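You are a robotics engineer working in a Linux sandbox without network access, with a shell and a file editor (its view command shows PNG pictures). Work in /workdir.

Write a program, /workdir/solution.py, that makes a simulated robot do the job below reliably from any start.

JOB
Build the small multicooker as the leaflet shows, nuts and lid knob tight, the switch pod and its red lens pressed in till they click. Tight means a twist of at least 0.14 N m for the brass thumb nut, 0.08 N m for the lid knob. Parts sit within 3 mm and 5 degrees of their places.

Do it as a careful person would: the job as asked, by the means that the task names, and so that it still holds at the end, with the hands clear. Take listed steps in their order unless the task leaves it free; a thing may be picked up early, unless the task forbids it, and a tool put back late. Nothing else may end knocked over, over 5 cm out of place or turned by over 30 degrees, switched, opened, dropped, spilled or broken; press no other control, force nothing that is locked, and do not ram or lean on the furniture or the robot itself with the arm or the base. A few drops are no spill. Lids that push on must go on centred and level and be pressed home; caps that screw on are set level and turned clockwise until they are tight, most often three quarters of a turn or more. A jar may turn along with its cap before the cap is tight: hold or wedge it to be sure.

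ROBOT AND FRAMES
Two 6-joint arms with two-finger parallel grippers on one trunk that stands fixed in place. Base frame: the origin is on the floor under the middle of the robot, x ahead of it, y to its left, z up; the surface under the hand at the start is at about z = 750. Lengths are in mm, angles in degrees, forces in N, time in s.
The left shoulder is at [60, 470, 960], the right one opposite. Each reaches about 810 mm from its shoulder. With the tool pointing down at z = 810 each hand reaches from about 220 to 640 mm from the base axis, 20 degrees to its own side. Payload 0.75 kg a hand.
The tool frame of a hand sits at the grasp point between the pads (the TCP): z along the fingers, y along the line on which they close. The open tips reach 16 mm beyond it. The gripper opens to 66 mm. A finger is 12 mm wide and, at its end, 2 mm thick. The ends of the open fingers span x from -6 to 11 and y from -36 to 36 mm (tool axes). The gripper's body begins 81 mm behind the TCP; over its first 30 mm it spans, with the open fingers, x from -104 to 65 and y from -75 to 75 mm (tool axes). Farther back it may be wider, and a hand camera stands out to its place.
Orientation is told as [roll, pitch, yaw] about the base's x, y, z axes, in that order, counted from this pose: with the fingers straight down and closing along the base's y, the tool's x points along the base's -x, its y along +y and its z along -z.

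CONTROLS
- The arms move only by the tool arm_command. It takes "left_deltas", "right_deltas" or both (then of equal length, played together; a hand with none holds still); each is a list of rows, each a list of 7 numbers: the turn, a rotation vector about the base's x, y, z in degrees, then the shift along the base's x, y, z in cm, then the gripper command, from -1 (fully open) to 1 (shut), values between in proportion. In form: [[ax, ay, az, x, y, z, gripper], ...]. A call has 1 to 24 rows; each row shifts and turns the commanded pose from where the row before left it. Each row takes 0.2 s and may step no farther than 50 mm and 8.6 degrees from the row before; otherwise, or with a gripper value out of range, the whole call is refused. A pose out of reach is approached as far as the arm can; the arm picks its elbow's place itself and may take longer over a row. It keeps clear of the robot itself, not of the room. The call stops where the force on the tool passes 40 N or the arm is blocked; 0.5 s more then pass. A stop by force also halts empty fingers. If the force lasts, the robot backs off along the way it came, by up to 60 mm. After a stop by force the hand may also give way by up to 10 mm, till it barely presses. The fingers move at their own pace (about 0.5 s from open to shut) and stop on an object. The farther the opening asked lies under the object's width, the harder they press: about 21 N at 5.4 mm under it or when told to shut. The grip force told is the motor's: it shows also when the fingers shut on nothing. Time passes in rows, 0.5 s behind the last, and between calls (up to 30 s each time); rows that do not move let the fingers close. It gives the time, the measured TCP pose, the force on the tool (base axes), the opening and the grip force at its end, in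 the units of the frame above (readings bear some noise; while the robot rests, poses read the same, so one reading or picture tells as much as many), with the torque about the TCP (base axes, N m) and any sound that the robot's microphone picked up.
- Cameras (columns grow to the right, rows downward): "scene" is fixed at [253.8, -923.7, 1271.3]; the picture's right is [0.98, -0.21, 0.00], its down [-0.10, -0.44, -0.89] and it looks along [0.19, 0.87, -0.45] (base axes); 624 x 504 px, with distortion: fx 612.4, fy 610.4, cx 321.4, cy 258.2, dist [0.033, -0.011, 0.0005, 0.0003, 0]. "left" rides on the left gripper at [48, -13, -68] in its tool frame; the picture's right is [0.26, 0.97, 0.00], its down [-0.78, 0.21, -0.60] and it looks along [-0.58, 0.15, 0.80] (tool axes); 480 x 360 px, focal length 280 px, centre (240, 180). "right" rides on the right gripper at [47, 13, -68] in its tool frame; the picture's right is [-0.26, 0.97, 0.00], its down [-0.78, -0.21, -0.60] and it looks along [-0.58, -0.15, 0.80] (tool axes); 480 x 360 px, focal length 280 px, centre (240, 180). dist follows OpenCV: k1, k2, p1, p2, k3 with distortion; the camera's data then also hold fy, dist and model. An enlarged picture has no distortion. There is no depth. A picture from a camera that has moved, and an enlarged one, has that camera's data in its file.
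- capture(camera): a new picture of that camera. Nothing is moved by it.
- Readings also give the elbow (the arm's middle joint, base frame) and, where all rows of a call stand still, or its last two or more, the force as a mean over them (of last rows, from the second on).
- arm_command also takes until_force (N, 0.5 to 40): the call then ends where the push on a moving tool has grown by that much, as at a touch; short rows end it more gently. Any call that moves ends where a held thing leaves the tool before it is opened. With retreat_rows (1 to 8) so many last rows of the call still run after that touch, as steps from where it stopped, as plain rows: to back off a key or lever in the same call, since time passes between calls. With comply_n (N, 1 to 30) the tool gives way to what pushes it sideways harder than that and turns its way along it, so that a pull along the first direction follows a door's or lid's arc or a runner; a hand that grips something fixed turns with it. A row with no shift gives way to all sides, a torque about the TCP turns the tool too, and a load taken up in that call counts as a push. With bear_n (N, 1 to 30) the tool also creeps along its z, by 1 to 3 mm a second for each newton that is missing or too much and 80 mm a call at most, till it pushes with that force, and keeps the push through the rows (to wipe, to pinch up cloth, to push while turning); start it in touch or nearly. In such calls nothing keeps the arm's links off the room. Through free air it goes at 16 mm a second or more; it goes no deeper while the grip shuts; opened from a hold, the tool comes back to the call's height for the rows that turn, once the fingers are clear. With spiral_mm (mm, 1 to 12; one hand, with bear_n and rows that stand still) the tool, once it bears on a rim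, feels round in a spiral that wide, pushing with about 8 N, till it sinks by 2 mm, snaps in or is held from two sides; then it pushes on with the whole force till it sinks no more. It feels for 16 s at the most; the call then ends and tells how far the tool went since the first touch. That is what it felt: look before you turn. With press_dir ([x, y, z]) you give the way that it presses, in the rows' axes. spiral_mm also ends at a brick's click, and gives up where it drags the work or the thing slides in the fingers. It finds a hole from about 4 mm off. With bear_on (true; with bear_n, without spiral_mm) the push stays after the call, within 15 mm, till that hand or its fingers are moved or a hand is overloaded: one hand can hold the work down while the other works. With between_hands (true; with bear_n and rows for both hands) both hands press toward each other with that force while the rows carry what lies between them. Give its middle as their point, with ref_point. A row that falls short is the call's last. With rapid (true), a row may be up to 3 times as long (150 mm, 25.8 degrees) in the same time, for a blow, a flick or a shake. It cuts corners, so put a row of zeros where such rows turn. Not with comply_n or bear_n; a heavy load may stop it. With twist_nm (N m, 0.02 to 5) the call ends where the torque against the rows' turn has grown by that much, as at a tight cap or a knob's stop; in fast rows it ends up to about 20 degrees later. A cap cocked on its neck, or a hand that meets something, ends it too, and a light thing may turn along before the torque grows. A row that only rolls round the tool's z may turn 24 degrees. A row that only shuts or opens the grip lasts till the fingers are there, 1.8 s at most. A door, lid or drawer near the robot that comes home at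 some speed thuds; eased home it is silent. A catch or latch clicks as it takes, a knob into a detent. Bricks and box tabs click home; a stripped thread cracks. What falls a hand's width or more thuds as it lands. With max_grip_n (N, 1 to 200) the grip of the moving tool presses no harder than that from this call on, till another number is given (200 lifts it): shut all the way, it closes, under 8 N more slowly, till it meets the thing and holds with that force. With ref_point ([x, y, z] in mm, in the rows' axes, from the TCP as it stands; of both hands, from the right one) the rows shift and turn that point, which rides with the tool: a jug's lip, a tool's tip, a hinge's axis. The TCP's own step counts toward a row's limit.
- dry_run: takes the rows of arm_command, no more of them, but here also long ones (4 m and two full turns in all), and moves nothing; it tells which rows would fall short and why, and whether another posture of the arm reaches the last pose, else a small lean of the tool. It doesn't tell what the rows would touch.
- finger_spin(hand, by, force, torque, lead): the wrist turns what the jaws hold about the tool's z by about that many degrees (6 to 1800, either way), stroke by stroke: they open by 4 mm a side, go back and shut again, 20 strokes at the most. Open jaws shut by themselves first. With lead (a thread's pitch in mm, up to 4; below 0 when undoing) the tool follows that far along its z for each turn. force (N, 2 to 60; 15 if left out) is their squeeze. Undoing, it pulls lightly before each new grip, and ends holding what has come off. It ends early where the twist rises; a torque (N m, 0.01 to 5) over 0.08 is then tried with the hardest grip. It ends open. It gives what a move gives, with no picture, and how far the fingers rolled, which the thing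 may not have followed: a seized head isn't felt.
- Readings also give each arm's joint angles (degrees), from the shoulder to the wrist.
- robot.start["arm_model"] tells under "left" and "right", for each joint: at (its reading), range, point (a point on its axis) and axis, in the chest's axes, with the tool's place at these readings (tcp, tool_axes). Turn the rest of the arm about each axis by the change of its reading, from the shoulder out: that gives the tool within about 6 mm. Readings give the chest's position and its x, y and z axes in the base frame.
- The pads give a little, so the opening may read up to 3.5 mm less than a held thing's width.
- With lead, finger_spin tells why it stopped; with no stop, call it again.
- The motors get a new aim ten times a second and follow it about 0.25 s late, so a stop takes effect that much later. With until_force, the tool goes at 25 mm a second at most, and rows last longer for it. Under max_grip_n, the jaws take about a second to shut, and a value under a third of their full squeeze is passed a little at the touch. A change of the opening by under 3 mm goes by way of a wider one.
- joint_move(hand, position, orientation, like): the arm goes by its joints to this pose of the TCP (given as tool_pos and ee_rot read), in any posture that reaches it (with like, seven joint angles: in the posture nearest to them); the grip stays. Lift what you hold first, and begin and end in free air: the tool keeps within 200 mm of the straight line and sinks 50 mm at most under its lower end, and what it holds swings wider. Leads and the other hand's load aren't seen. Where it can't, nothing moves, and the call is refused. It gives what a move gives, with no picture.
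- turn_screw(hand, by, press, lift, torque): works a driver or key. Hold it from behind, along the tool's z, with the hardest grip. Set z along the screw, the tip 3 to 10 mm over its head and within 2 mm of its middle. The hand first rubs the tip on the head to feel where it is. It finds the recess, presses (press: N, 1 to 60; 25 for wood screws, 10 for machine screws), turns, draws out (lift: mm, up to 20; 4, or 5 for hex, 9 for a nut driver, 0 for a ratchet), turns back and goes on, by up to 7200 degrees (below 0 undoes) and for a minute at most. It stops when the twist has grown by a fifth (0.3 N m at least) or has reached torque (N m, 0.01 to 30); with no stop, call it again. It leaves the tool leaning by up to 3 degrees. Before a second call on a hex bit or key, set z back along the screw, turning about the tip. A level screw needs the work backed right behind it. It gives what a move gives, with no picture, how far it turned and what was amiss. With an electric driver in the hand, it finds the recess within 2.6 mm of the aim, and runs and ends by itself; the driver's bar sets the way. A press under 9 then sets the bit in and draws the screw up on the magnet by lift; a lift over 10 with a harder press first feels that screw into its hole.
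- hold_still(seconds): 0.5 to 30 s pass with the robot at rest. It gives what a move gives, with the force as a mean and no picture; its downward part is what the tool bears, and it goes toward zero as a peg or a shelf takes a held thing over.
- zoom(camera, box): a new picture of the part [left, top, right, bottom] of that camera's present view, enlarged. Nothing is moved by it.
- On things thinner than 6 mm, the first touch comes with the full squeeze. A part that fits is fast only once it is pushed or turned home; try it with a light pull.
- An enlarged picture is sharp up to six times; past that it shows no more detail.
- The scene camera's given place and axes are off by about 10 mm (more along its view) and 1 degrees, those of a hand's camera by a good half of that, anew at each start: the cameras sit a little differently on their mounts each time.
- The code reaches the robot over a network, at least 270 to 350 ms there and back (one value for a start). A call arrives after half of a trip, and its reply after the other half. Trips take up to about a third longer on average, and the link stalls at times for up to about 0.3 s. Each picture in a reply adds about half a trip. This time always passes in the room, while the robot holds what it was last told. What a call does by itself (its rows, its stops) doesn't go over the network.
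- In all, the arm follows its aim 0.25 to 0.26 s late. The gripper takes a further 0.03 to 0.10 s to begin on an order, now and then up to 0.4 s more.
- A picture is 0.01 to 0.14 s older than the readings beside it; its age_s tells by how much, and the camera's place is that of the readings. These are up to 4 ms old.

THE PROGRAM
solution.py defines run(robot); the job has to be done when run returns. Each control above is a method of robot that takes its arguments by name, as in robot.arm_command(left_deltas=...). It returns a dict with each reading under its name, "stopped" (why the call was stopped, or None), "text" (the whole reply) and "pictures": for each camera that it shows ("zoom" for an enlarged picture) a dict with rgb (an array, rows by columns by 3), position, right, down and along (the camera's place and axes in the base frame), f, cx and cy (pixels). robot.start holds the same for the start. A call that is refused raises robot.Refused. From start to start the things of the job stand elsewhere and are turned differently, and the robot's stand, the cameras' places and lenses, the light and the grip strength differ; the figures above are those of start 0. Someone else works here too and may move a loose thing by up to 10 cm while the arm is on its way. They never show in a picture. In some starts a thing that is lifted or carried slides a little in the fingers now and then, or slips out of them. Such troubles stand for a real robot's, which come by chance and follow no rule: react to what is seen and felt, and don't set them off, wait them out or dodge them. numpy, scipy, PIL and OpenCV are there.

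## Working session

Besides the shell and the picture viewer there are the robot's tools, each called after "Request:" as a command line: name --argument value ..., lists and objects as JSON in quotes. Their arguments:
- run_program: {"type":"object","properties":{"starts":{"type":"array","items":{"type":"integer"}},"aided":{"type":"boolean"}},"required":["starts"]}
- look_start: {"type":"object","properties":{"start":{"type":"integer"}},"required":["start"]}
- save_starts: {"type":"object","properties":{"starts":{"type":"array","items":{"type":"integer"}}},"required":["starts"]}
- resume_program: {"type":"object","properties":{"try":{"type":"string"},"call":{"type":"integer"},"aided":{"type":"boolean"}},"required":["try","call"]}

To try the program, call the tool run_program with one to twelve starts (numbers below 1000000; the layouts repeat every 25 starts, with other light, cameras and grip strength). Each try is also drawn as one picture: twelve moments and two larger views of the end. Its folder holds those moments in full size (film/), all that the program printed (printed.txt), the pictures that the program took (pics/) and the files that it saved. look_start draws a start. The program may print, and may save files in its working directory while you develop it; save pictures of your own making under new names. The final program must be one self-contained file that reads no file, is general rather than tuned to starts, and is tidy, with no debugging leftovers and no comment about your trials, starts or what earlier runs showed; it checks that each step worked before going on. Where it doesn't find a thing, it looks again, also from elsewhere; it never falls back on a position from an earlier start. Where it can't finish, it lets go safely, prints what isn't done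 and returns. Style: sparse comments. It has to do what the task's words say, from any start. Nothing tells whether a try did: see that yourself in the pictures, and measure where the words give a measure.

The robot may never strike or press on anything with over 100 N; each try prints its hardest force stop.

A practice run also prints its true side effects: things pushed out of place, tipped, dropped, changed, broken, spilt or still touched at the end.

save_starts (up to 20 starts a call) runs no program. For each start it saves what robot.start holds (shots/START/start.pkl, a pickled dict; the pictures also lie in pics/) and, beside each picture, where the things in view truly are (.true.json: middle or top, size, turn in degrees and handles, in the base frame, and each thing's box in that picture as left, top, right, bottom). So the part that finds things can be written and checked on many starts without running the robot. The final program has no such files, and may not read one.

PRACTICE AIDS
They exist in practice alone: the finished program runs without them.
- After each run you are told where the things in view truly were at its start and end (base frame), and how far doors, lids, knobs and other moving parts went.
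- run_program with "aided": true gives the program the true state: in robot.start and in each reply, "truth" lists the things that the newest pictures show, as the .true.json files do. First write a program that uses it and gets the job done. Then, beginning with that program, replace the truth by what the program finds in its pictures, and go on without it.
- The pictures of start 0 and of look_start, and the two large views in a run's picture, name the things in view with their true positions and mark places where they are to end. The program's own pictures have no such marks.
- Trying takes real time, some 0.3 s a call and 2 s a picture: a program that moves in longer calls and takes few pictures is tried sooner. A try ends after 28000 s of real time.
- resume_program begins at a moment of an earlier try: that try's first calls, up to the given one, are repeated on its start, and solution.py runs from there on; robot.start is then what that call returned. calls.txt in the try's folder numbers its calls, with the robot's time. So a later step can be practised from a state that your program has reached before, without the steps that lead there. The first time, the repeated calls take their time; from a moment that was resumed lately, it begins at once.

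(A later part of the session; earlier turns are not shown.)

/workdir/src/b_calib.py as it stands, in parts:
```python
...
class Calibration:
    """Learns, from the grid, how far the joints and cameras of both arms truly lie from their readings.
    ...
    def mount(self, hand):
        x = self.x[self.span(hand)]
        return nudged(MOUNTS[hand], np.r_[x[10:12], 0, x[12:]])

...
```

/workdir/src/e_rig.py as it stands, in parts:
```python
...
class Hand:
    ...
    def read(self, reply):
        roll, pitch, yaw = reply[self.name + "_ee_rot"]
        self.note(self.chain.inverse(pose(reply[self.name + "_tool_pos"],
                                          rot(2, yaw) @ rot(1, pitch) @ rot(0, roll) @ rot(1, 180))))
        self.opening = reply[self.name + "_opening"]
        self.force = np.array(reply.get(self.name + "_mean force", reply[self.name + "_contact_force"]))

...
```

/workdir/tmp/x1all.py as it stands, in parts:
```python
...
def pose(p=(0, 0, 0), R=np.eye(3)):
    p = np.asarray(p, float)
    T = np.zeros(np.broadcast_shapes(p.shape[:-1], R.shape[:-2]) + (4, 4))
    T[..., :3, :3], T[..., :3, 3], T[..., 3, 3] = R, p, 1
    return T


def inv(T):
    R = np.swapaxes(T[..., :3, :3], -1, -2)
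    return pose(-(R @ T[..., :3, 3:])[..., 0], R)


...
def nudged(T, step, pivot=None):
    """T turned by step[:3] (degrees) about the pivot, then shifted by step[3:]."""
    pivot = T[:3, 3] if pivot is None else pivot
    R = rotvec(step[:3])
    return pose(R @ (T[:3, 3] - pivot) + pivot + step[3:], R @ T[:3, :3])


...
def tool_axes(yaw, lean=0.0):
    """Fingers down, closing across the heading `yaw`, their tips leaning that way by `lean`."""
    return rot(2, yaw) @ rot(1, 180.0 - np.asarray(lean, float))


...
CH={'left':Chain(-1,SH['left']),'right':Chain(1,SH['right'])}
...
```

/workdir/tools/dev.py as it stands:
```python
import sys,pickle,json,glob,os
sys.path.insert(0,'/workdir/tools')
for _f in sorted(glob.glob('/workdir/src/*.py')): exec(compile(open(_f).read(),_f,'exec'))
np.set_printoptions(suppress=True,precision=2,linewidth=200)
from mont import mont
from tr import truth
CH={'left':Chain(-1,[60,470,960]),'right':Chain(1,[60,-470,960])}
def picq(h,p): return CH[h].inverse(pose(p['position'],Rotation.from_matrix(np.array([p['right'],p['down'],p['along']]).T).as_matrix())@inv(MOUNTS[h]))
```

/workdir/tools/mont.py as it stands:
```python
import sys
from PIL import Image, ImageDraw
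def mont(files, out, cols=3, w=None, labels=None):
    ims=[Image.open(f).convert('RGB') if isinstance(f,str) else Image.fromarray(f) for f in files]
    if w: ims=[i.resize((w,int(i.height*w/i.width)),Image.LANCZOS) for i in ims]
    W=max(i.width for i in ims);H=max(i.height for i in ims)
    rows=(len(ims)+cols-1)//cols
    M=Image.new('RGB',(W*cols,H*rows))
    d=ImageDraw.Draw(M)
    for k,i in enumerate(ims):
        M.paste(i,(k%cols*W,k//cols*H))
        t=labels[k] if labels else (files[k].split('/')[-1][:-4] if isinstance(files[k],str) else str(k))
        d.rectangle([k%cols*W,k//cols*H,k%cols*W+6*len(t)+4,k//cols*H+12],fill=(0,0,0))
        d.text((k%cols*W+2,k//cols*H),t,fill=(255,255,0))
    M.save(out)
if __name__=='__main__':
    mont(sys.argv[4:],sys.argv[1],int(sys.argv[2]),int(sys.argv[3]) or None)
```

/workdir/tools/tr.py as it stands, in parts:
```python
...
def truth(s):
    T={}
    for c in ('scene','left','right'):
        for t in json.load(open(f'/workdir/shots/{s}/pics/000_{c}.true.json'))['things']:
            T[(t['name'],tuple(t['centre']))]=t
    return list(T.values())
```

```bash
cd /workdir && cat > tmp/l9.py <<'E'
exec(open('/workdir/tools/dev.py').read())
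LOG,X=pickle.load(open('/workdir/runs/009_start2/log.pkl','rb'))
if __name__=='__main__':
    for i,e in enumerate(LOG):
        if e['tag']!='survey': print(i,e['h'],e['tag'],e['ok'],np.round(e['T'][:3,3]),round(e['pic']['f']),e['opening'])
E
python3 tmp/l9.py; cat tools/tr.py; python3 -c "
import sys; sys.path.insert(0,'tools')
from tr import truth
for k,v in truth(2).items(): print(k,v)"
```

```text
14 left fing66 True [368. 331. 936.] 280 66.0
15 left fing50 True [369. 331. 936.] 280 49.7
16 left fing35 True [368. 332. 935.] 280 34.9
17 left fing20 True [367. 332. 934.] 280 20.0
18 left fing8 True [367. 332. 934.] 280 7.7
19 left fing66 True [367. 332. 934.] 280 66.0
20 right fing66 True [ 359. -219.  927.] 280 65.9
21 right fing50 True [ 358. -219.  926.] 280 49.7
22 right fing35 True [ 358. -219.  925.] 280 34.8
23 right fing20 True [ 358. -219.  925.] 280 20.1
24 right fing8 True [ 357. -219.  925.] 280 7.9
25 right fing66 True [ 357. -219.  925.] 280 65.9
26 left ring True [342. 137. 902.] 280 66.0
27 left ring_z True [342. 137. 902.] 1119 66.0
28 left post True [372. 261. 873.] 280 66.0
29 left post_z True [372. 261. 872.] 1119 66.0
30 left post False [256. 154. 872.] 280 66.0
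31 left post_z False [256. 154. 872.] 1119 66.0
32 left sock False [272.  80. 926.] 280 66.0
33 left sock_z False [272.  80. 926.] 700 66.0
34 left sock True [273. 212. 870.] 280 66.0
35 left sock_z True [273. 212. 870.] 700 66.0
36 left sock True [206.  91. 892.] 280 66.0
37 left sock_z True [206.  91. 892.] 700 66.0
38 left spacer True [243. 267. 860.] 280 66.0
39 left spacer_z True [243. 267. 860.] 1679 66.0
40 left spacer False [290. 190. 898.] 280 66.0
41 left spacer_z False [290. 190. 898.] 1679 66.0
42 left spring True [401. 324. 845.] 280 66.0
43 left spring_z True [400. 324. 845.] 1399 66.0
44 left thermo True [249. 368. 886.] 280 66.0
45 left thermo_z True [249. 368. 886.] 1119 66.0
46 left plate True [278. 427. 937.] 280 66.0
47 left plate_z True [278. 427. 937.] 420 66.0
48 left plate True [352. 290. 891.] 280 66.0
49 left plate_z True [352. 290. 891.] 560 66.0
50 left shell False [316. 447. 967.] 280 66.0
51 left shell_z False [316. 447. 966.] 364 66.0
52 left shell True [ 490.  418. 1073.] 280 66.0
53 left shell_z True [ 490.  418. 1073.] 364 66.0
54 left handle True [403. 302. 959.] 280 66.0
55 left handle_z True [403. 302. 958.] 700 66.0
56 left handle False [501. 623. 950.] 280 66.0
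57 left handle_z False [501. 623. 950.] 700 66.0
58 left paddle True [332. 118. 973.] 280 66.0
59 left paddle_z True [332. 118. 973.] 504 66.0
60 right nut True [ 292. -190.  844.] 280 65.9
61 right nut_z True [ 292. -190.  844.] 1399 65.9
62 right lens True [ 343. -169.  848.] 280 65.9
63 right lens_z True [ 343. -169.  848.] 1399 65.9
64 right pod True [ 557. -329.  890.] 280 65.9
65 right pod_z True [ 557. -329.  890.] 700 65.9
66 right pod True [ 325. -197.  897.] 280 65.9
67 right pod_z True [ 325. -197.  897.] 700 65.9
68 right knob True [ 367. -314.  848.] 280 65.9
69 right knob_z True [ 366. -314.  848.] 1119 65.9
70 right pot True [ 389. -229.  934.] 280 65.9
71 right pot_z True [ 389. -229.  934.] 420 65.9
72 right lid True [ 369. -513.  903.] 280 65.9
73 right lid_z True [ 369. -513.  903.] 364 65.9
74 right boss True [ 349. -457.  880.] 280 65.9
75 right boss_z True [ 349. -457.  880.] 1119 65.9
76 left gripper False [371. 284. 942.] 280 66.0
77 left gripper_z False [371. 284. 942.] 560 66.0
78 left gripper False [371. 284. 941.] 280 66.0
79 left gripper_z False [371. 284. 941.] 560 66.0
import json
def truth(s):
    T={}
    for c in ('scene','left','right'):
        for t in json.load(open(f'/workdir/shots/{s}/pics/000_{c}.true.json'))['things']:
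            T[(t['name'],tuple(t['centre']))]=t
    return list(T.values())Traceback (most recent call last):
  File "<string>", line 4, in <module>
    for k,v in truth(2).items(): print(k,v)
               ^^^^^^^^^^^^^^
AttributeError: 'list' object has no attribute 'items'
```

View /workdir/start0/pics/000_scene.png

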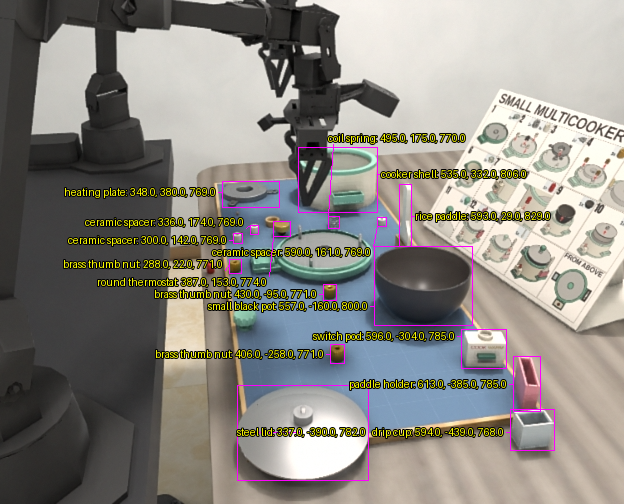

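```bash
cd /workdir && cat > tmp/a.py <<'E'
exec(open('/workdir/tmp/l9.py').read())
def M(ids,out,cols=3,w=None): mont([LOG[i]['pic']['rgb'] for i in ids],out,cols,w,[f"{i} {LOG[i]['tag']}" for i in ids])
M([27,29,31,33,35,37,39,41,43],'tmp/m1.png')
M([45,47,49,51,53,55,57,59,61],'tmp/m2.png')
M([63,65,67,69,71,73,75,77,79],'tmp/m3.png')
for t in truth(2): print(t['name'],t['centre'],t.get('size'),t.get('turn'),{k:v for k,v in t.items() if k not in('name','centre','size','turn','box')})
E
python3 tmp/a.py
```

```text
14 left fing66 True [368. 331. 936.] 280 66.0
15 left fing50 True [369. 331. 936.] 280 49.7
16 left fing35 True [368. 332. 935.] 280 34.9
17 left fing20 True [367. 332. 934.] 280 20.0
18 left fing8 True [367. 332. 934.] 280 7.7
19 left fing66 True [367. 332. 934.] 280 66.0
20 right fing66 True [ 359. -219.  927.] 280 65.9
21 right fing50 True [ 358. -219.  926.] 280 49.7
22 right fing35 True [ 358. -219.  925.] 280 34.8
23 right fing20 True [ 358. -219.  925.] 280 20.1
24 right fing8 True [ 357. -219.  925.] 280 7.9
25 right fing66 True [ 357. -219.  925.] 280 65.9
26 left ring True [342. 137. 902.] 280 66.0
27 left ring_z True [342. 137. 902.] 1119 66.0
28 left post True [372. 261. 873.] 280 66.0
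29 left post_z True [372. 261. 872.] 1119 66.0
30 left post False [256. 154. 872.] 280 66.0
31 left post_z False [256. 154. 872.] 1119 66.0
32 left sock False [272.  80. 926.] 280 66.0
33 left sock_z False [272.  80. 926.] 700 66.0
34 left sock True [273. 212. 870.] 280 66.0
35 left sock_z True [273. 212. 870.] 700 66.0
36 left sock True [206.  91. 892.] 280 66.0
37 left sock_z True [206.  91. 892.] 700 66.0
38 left spacer True [243. 267. 860.] 280 66.0
39 left spacer_z True [243. 267. 860.] 1679 66.0
40 left spacer False [290. 190. 898.] 280 66.0
41 left spacer_z False [290. 190. 898.] 1679 66.0
42 left spring True [401. 324. 845.] 280 66.0
43 left spring_z True [400. 324. 845.] 1399 66.0
44 left thermo True [249. 368. 886.] 280 66.0
45 left thermo_z True [249. 368. 886.] 1119 66.0
46 left plate True [278. 427. 937.] 280 66.0
47 left plate_z True [278. 427. 937.] 420 66.0
48 left plate True [352. 290. 891.] 280 66.0
49 left plate_z True [352. 290. 891.] 560 66.0
50 left shell False [316. 447. 967.] 280 66.0
51 left shell_z False [316. 447. 966.] 364 66.0
52 left shell True [ 490.  418. 1073.] 280 66.0
53 left shell_z True [ 490.  418. 1073.] 364 66.0
54 left handle True [403. 302. 959.] 280 66.0
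55 left handle_z True [403. 302. 958.] 700 66.0
56 left handle False [501. 623. 950.] 280 66.0
57 left handle_z False [501. 623. 950.] 700 66.0
58 left paddle True [332. 118. 973.] 280 66.0
59 left paddle_z True [332. 118. 973.] 504 66.0
60 right nut True [ 292. -190.  844.] 280 65.9
61 right nut_z True [ 292. -190.  844.] 1399 65.9
62 right lens True [ 343. -169.  848.] 280 65.9
63 right lens_z True [ 343. -169.  848.] 1399 65.9
64 right pod True [ 557. -329.  890.] 280 65.9
65 right pod_z True [ 557. -329.  890.] 700 65.9
66 right pod True [ 325. -197.  897.] 280 65.9
67 right pod_z True [ 325. -197.  897.] 700 65.9
68 right knob True [ 367. -314.  848.] 280 65.9
69 right knob_z True [ 366. -314.  848.] 1119 65.9
70 right pot True [ 389. -229.  934.] 280 65.9
71 right pot_z True [ 389. -229.  934.] 420 65.9
72 right lid True [ 369. -513.  903.] 280 65.9
73 right lid_z True [ 369. -513.  903.] 364 65.9
74 right boss True [ 349. -457.  880.] 280 65.9
75 right boss_z True [ 349. -457.  880.] 1119 65.9
76 left gripper False [371. 284. 942.] 280 66.0
77 left gripper_z False [371. 284. 942.] 560 66.0
78 left gripper False [371. 284. 941.] 280 66.0
79 left gripper_z False [371. 284. 941.] 560 66.0
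ceramic spacer [358.0, 261.0, 769.0] [15.0, 15.0, 14.0] None {'yaw': -90.0, 'tilt': 0, 'foot_top_z': [762.0, 776.0]}
ceramic spacer [415.0, 278.0, 769.0] [15.0, 15.0, 14.0] None {'yaw': 120.0, 'tilt': 0, 'foot_top_z': [762.0, 776.0]}
ceramic spacer [304.0, 196.0, 769.0] [15.0, 15.0, 14.0] None {'yaw': 47.0, 'tilt': 0, 'foot_top_z': [762.0, 776.0]}
coil spring [475.0, 236.0, 770.0] [24.0, 23.0, 16.0] None {'yaw': 179.0, 'tilt': 0, 'foot_top_z': [762.0, 778.0]}
heating plate [298.0, 439.0, 769.0] [133.0, 123.0, 14.0] None {'yaw': -170.0, 'tilt': 0, 'foot_top_z': [762.0, 776.0]}
round thermostat [207.0, 250.0, 762.0] [32.0, 32.0, 24.0] None {'yaw': 100.0, 'tilt': 0, 'foot_top_z': [750.0, 773.0]}
cooker shell [517.0, 446.0, 806.0] [233.0, 169.0, 88.0] None {'yaw': -113.0, 'tilt': 0, 'foot_top_z': [762.0, 850.0]}
small black pot [536.0, -100.0, 800.0] [143.0, 143.0, 76.0] None {'yaw': 6.0, 'tilt': 0, 'foot_top_z': [762.0, 838.0]}
steel lid [305.0, -342.0, 782.0] [150.0, 150.0, 41.0] None {'yaw': 114.0, 'tilt': 0, 'foot_top_z': [762.0, 803.0]}
drip cup [619.0, -265.0, 768.0] [24.0, 36.0, 36.0] None {'yaw': 25.0, 'tilt': 0, 'foot_top_z': [750.0, 786.0]}
paddle holder [607.0, -322.0, 779.0] [16.0, 56.0, 46.0] None {'yaw': -116.0, 'tilt': 14, 'foot_top_z': [750.0, 808.0]}
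rice paddle [543.0, 79.0, 829.0] [46.0, 8.0, 135.0] None {'yaw': -90.0, 'tilt': 1, 'foot_top_z': [762.0, 897.0]}
brass thumb nut [369.0, -98.0, 771.0] [20.0, 19.0, 18.0] None {'yaw': -170.0, 'tilt': 0, 'foot_top_z': [762.0, 780.0]}
switch pod [452.0, -244.0, 785.0] [50.0, 35.0, 46.0] None {'yaw': -112.0, 'tilt': 0, 'foot_top_z': [762.0, 808.0]}
pilot lens [398.0, -63.0, 772.0] [14.0, 14.0, 21.0] None {'yaw': 176.0, 'tilt': 0, 'foot_top_z': [762.0, 783.0]}
lid knob [498.0, -331.0, 774.0] [34.0, 34.0, 25.0] None {'yaw': 67.0, 'tilt': 0, 'foot_top_z': [762.0, 787.0]}
```

View /workdir/tmp/m1.png

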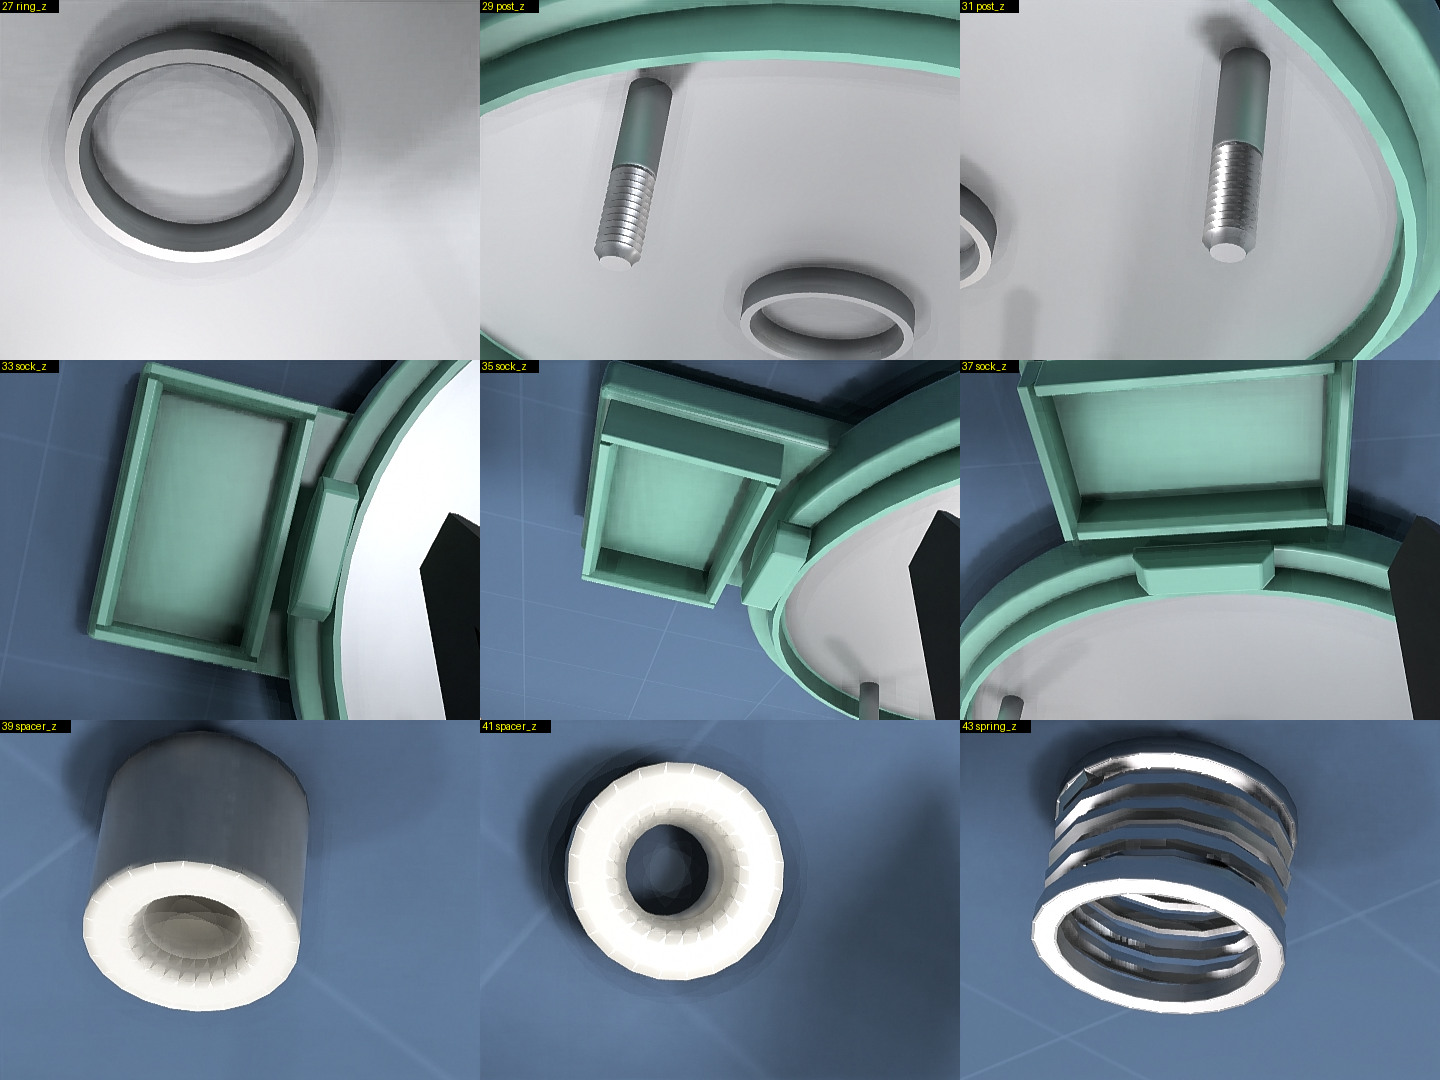

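View /workdir/tmp/m2.png

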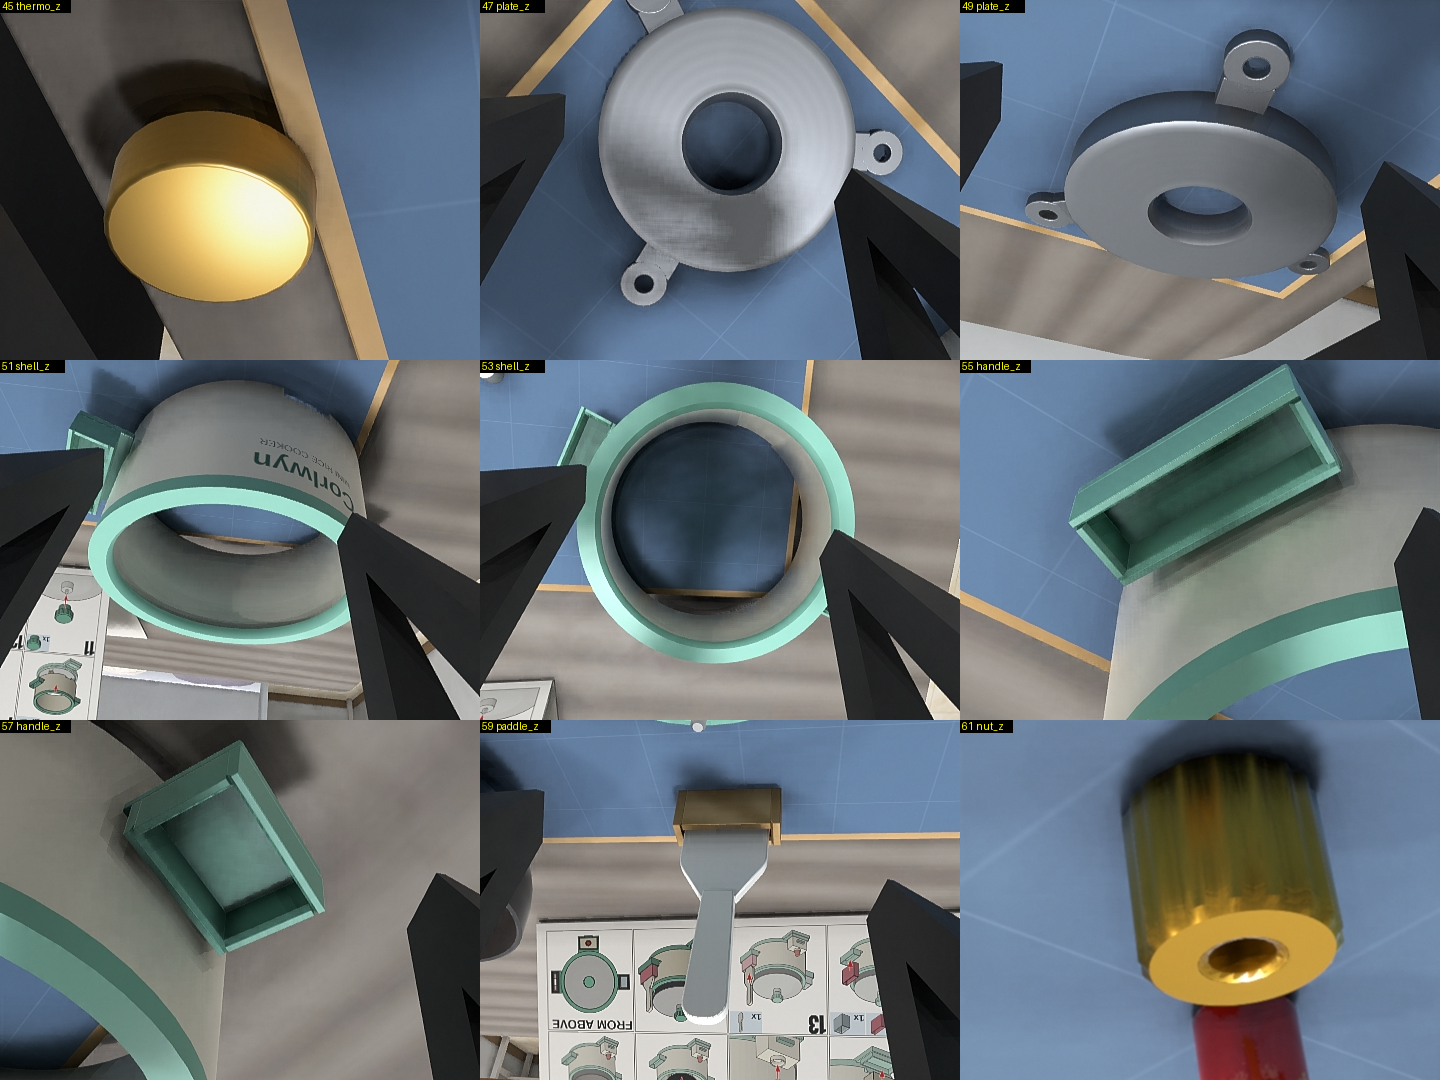

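View /workdir/tmp/m3.png

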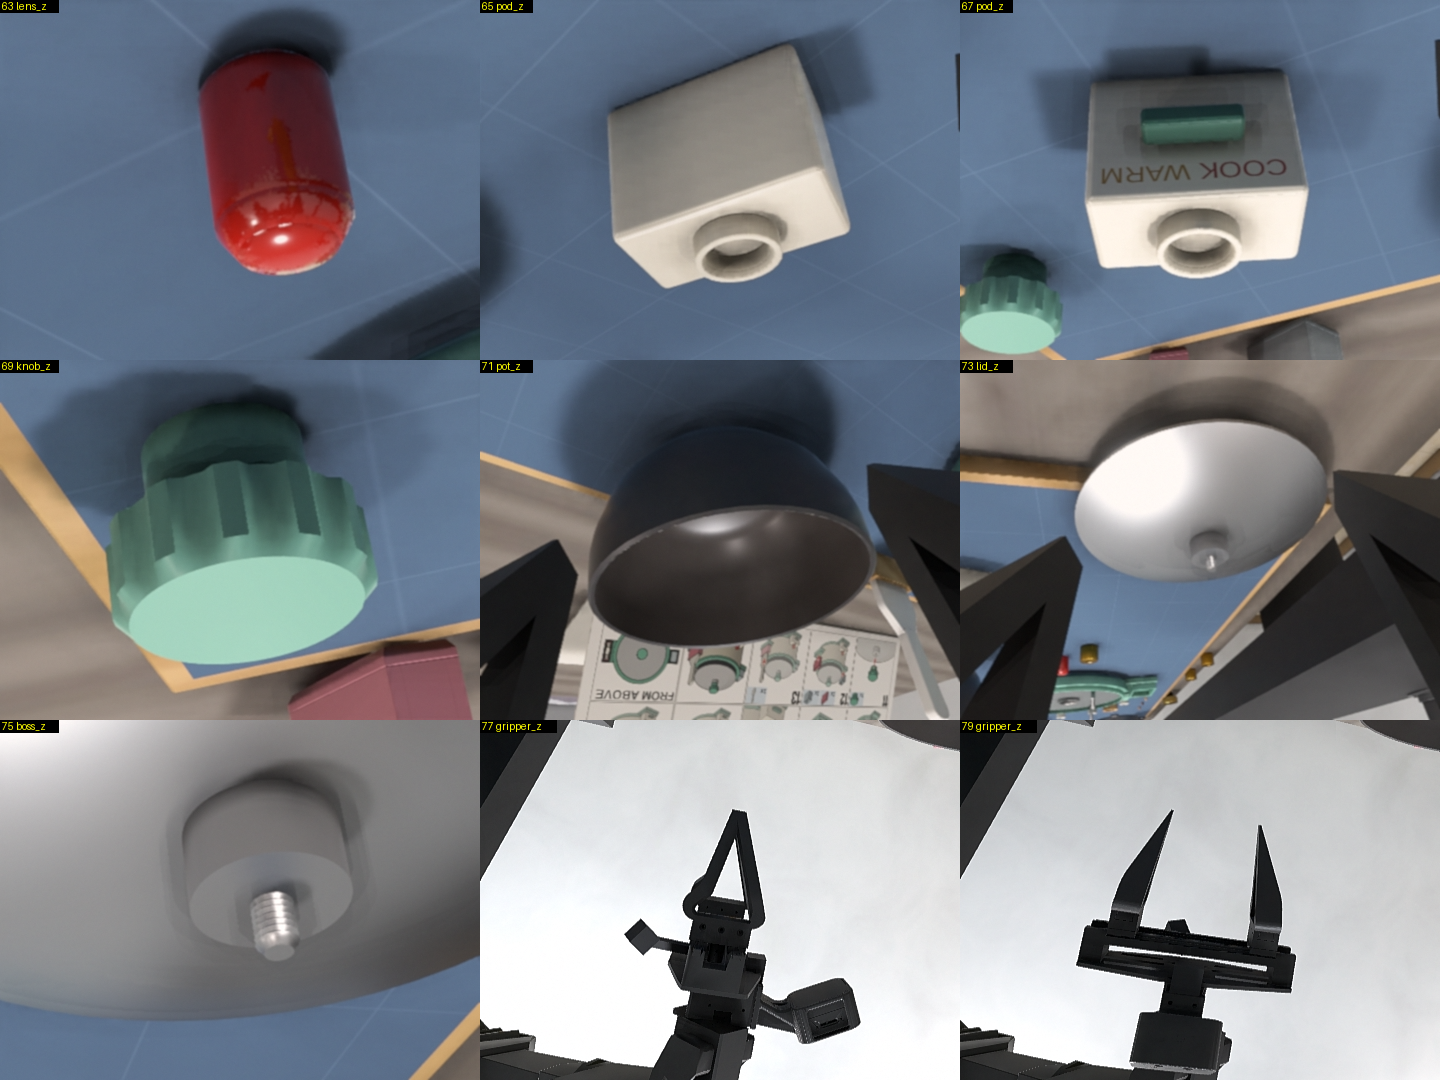

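```bash
cd /workdir && sed -i "s/^if __name__=='__main__':/if 0:/" tmp/l9.py && cat >> tmp/l9.py <<'E'
def M(ids,out,cols=3,w=None,gamma=1): mont([(255*(LOG[i]['pic']['rgb']/255.)**gamma).astype(np.uint8) for i in ids],out,cols,w,[f"{i} {LOG[i]['tag']}" for i in ids])
E
cat > tmp/a.py <<'E'
exec(open('/workdir/tmp/l9.py').read())
M([14,16,18,20,22,24],'tmp/m1.png',3,None,0.6)
M([77,79],'tmp/m2.png',2,900,0.5)
E
python3 tmp/a.py; tail -22 solution.py; tail -12 runs/009_start2/calls.txt | cut -c1-250; cat runs/009_start2/printed.txt | tail -8 | cut -c1-300
```

```text
    look(rig,L,'plate',[298,439,769],200,100,20,2,z=900)
    look(rig,L,'shell',[517,446,806],260,-10,20,1.3)
    look(rig,L,'shell',[517,446,830],250,-10,-25,1.3)
    look(rig,L,'handle',[478,354,815],170,20,0,2.5)
    look(rig,L,'handle',[556,538,815],170,-70,5,2.5)
    look(rig,L,'paddle',[543,79,829],260,-20,25,1.8,z=980)
    hop(rig,L,pose([330,430,1000],tool_axes(0)))
    look(rig,R,'nut',[369,-98,771],140,60,25,5)
    look(rig,R,'lens',[398,-63,772],140,70,25,5,z=860)
    look(rig,R,'pod',[452,-244,785],170,150,20,2.5,z=900)
    look(rig,R,'pod',[452,-244,785],170,-10,20,2.5,z=900)
    look(rig,R,'knob',[498,-331,774],150,0,30,4,z=900)
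    look(rig,R,'pot',[536,-100,800],240,50,25,1.5)
    look(rig,R,'lid',[305,-342,782],220,120,25,1.3)
    look(rig,R,'boss',[305,-342,795],150,120,25,4,z=880)
    look(rig,R,'cup',[619,-265,770],170,20,-10,3)
    hop(rig,R,pose([380,-150,950],tool_axes(0)))
    hop(rig,L,pose([380,200,930],tool_axes(-90,45)))
    snap(rig,L,'gripper',2,[380,-150,1000])
    hop(rig,R,pose([380,-150,950],tool_axes(90)))
    snap(rig,L,'gripper',2,[380,-150,1000])
    dump(rig)
126 214.8 s capture
127 215.3 s zoom
128 217.4 s arm_command
129 217.7 s capture
130 218.3 s zoom
131 223.9 s arm_command
132 228.2 s arm_command
133 228.5 s capture
134 229.1 s zoom
135 233.4 s arm_command
136 233.7 s capture
137 234.3 s zoom
right [ 438. -325.  816.] err [ 0.5  0.7  0.4 -0.4 -0.7 -0.4] 
right [ 440. -187.  897.] err [ 0.7  0.7  0.   2.1  2.3 -3.1] 
right [ 348. -447.  868.] err [ 0.7  1.5 -0.1 -1.2  1.9 -2.1] 
right [ 328. -393.  842.] err [-0.1  0.1 -0.1  0.3  1.3  0.4] 
unreachable cup [ 21.  70.  11.  -1. 107.  -1.]
right [ 380. -150.  950.] err [-1.8  1.4  0.6  1.2 -1.2 -6. ] 
left [380. 200. 930.] err [-0.2  1.1 -0.3  0.1  0.8 -5.3] 
right [ 380. -150.  950.] err [-0.3  2.4  0.5 -2.7  1.5 -1.9] 
```

View /workdir/tmp/m1.png

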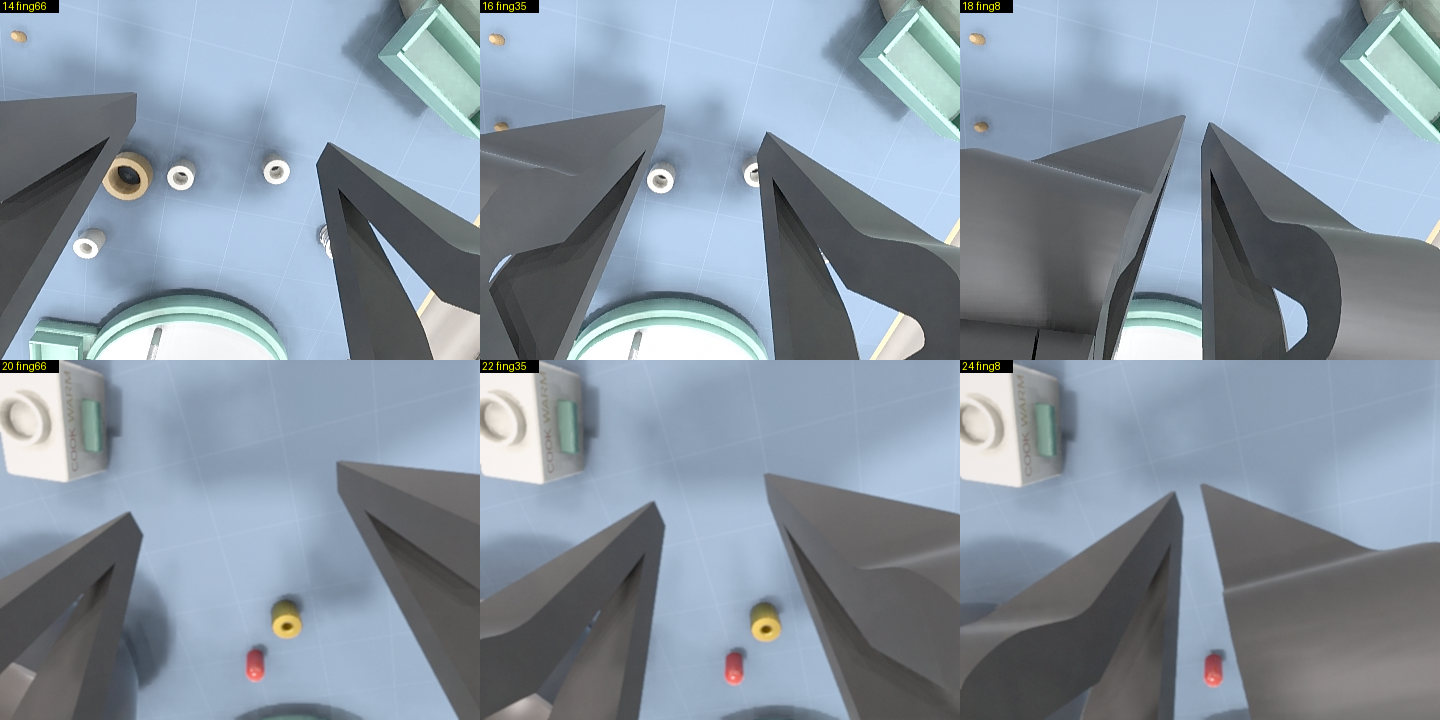

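View /workdir/tmp/m2.png

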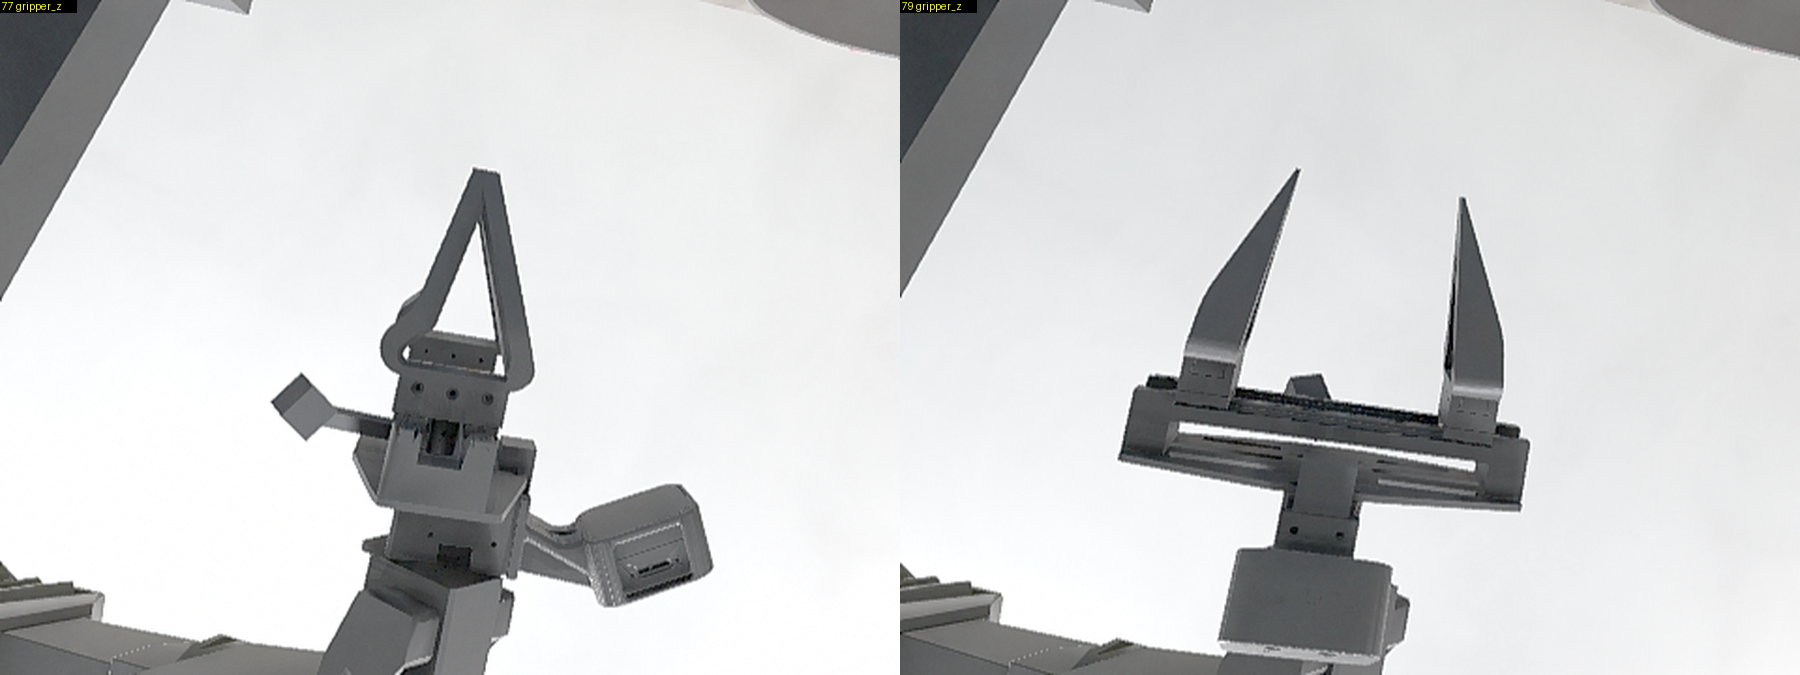

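```bash
cd /workdir && cat >> tmp/l9.py <<'E'
def bp(e,uv,F=np.eye(4),axis=2,val=0):
    C=inv(F)@e['T']; p=e['pic']; d=C[:3,:3]@np.array([(uv[0]-p['cx'])/p['f'],(uv[1]-p['cy'])/p['f'],1])
    return C[:3,3]+d*(val-C[axis,3])/d[axis]
cal=Calibration(CH); cal.x=X
E
cat > tmp/a.py <<'E'
exec(open('/workdir/tmp/l9.py').read())
e=LOG[77]; F=nudged(pose([380,-150,950],tool_axes(0)),np.array([-1.8,1.4,.6,1.2,-1.2,-6]))
for n,u,y in [('tipa',(474,169),33),('tipb',(499,173),33),('kink',(418,300),40),('bulge',(381,348),45),('bulgelow',(395,368),45),('rb',(535,370),45),('rbb',(520,390),45),('cube1',(302,374),20),('cube2',(271,403),20),('cube3',(306,440),20),('cube4',(333,410),20),('rail1',(392,425),75),('rail2',(497,437),75),('rail3',(377,500),75),('rail4',(503,520),75),('bl',(353,450),20),('br',(535,442),20),('d1',(680,485),-21),('d2',(699,512),21),('d3',(714,570),21),('d4',(608,607),21),('d5',(588,540),21),('d6',(583,513),-21),('m1',(366,580),25),('m2',(320,672),25),('m3',(513,600),20)]:
    print(n,bp(e,np.array(u)/1.875,F,1,y))
e=LOG[79]; F=nudged(pose([380,-150,950],tool_axes(90)),np.array([-.3,2.4,.5,-2.7,1.5,-1.9]))
for n,u,x in [('tip1',(1299,169),0),('tip2',(1462,198),0),('o1',(1215,278),-18),('o2',(1185,345),-27),('i2',(1233,352),-27),('o3',(1496,320),-18),('o4',(1503,385),-27),('r1',(1135,387),-20),('r2',(1529,440),-20),('r3',(1118,458),-22),('r4',(1521,510),-22),('d1',(1237,549),-95),('d2',(1392,565),-95),('d3',(1219,640),-108),('d4',(1385,655),-108),('c1',(1290,378),50),('c2',(1322,374),50)]:
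    print(n,bp(e,(np.array(u)-[900,0])/1.875,F,0,x))
print('fingers')
for i,pts in [(14,[((135,93),-1),((136,121),-1),((0,343),-1),((328,143),1),((317,166),1),((352,359),1),((420,255),1)]),(16,[((184,105),-1),((180,134),-1),((75,359),-1),((286,132),1),((278,155),1),((296,359),1),((380,233),1),((430,243),1),((470,275),1)]),(20,[((130,152),-1),((143,175),-1),((100,359),-1),((0,292),-1),((338,101),1),((338,130),1),((458,359),1)])]:
    e=dict(LOG[i]); e['T']=cal.mount(e['h'])
    for u,s in pts:
        a=bp(e,u,axis=1,val=s*e['opening']/2); b=bp(e,u,axis=1,val=-s*e['opening']/2)
        print(i,u,a if -90<a[2]<60 else b)
print(cal.mount('left'),cal.mount('right'))
E
python3 tmp/a.py
```

```text
tipa [ 6.57 33.    9.78]
tipb [-2.91 33.   10.03]
kink [ 16.73  40.   -40.46]
bulge [ 25.74  45.   -58.4 ]
bulgelow [ 19.55  45.   -64.34]
rb [-29.14  45.   -57.42]
rbb [-25.18  45.   -65.06]
cube1 [ 53.1   20.   -75.03]
cube2 [ 61.6   20.   -86.76]
cube3 [ 46.5  20.  -97.7]
cube4 [ 39.35  20.   -85.92]
rail1 [ 15.66  75.   -77.84]
rail2 [-18.3   75.   -76.64]
rail3 [  15.42   75.   -101.04]
rail4 [ -25.29   75.   -101.69]
bl [ 29.2   20.   -98.75]
br [-36.43  20.   -86.36]
d1 [-104.52  -21.   -102.14]
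d2 [-103.47   21.   -102.49]
d3 [-112.84   21.   -122.46]
d4 [ -74.65   21.   -140.43]
d5 [ -62.8    21.   -118.07]
d6 [ -65.69  -21.   -118.73]
m1 [  14.78   25.   -140.78]
m2 [  23.89   25.   -172.63]
m3 [ -39.16   20.   -142.62]
tip1 [ 0.   31.91 10.28]
tip2 [  0.   -34.57   9.72]
o1 [-18.    53.08 -35.05]
o2 [-27.    57.51 -59.18]
i2 [-27.    40.36 -59.21]
o3 [-18.   -54.35 -34.66]
o4 [-27.   -59.89 -57.11]
r1 [-20.    72.69 -77.41]
r2 [-20.   -74.43 -77.01]
r3 [ -22.     72.89 -102.05]
r4 [ -22.    -75.3  -102.23]
d1 [ -95.     21.41 -104.31]
d2 [ -95.    -24.87 -103.67]
d3 [-108.     20.66 -124.73]
d4 [-108.    -26.36 -124.06]
c1 [ 50.    21.53 -78.81]
c2 [ 50.     8.3  -75.24]
fingers
14 (135, 93) [  9.41 -33.    12.33]
14 (136, 121) [ -1.31 -33.    14.71]
14 (0, 343) [ -5.3  -33.   -52.96]
14 (328, 143) [ 7.03 33.   15.68]
14 (317, 166) [-2.7  33.   14.96]
14 (352, 359) [-14.85  33.   -45.38]
14 (420, 255) [ 14.9   33.   -38.72]
16 (184, 105) [ 12.14 -17.45   6.35]
16 (180, 134) [  1.84 -17.45   7.39]
16 (75, 359) [ 13.82 -17.45 -60.35]
16 (286, 132) [ 6.72 17.45 16.9 ]
16 (278, 155) [-2.12 17.45 15.38]
16 (296, 359) [-11.13  17.45 -48.19]
16 (380, 233) [ 22.94  17.45 -43.97]
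16 (430, 243) [ 28.62  17.45 -50.41]
16 (470, 275) [ 30.21  17.45 -55.58]
20 (130, 152) [  7.52 -32.95  15.75]
20 (143, 175) [ -1.87 -32.95  15.57]
20 (100, 359) [-13.24 -32.95 -37.35]
20 (0, 292) [ 14.73 -32.95 -38.2 ]
20 (338, 101) [ 8.45 32.95 13.64]
20 (338, 130) [-1.87 32.95 15.58]
20 (458, 359) [ -9.29  32.95 -45.54]
[[  0.26  -0.77  -0.59  47.2 ]
 [  0.97   0.21   0.15  -9.69]
 [  0.    -0.61   0.8  -71.37]
 [  0.     0.     0.     1.  ]] [[ -0.26  -0.78  -0.58  43.83]
 [  0.97  -0.21  -0.15  13.28]
 [ -0.01  -0.6    0.8  -62.99]
 [  0.     0.     0.     1.  ]]
```

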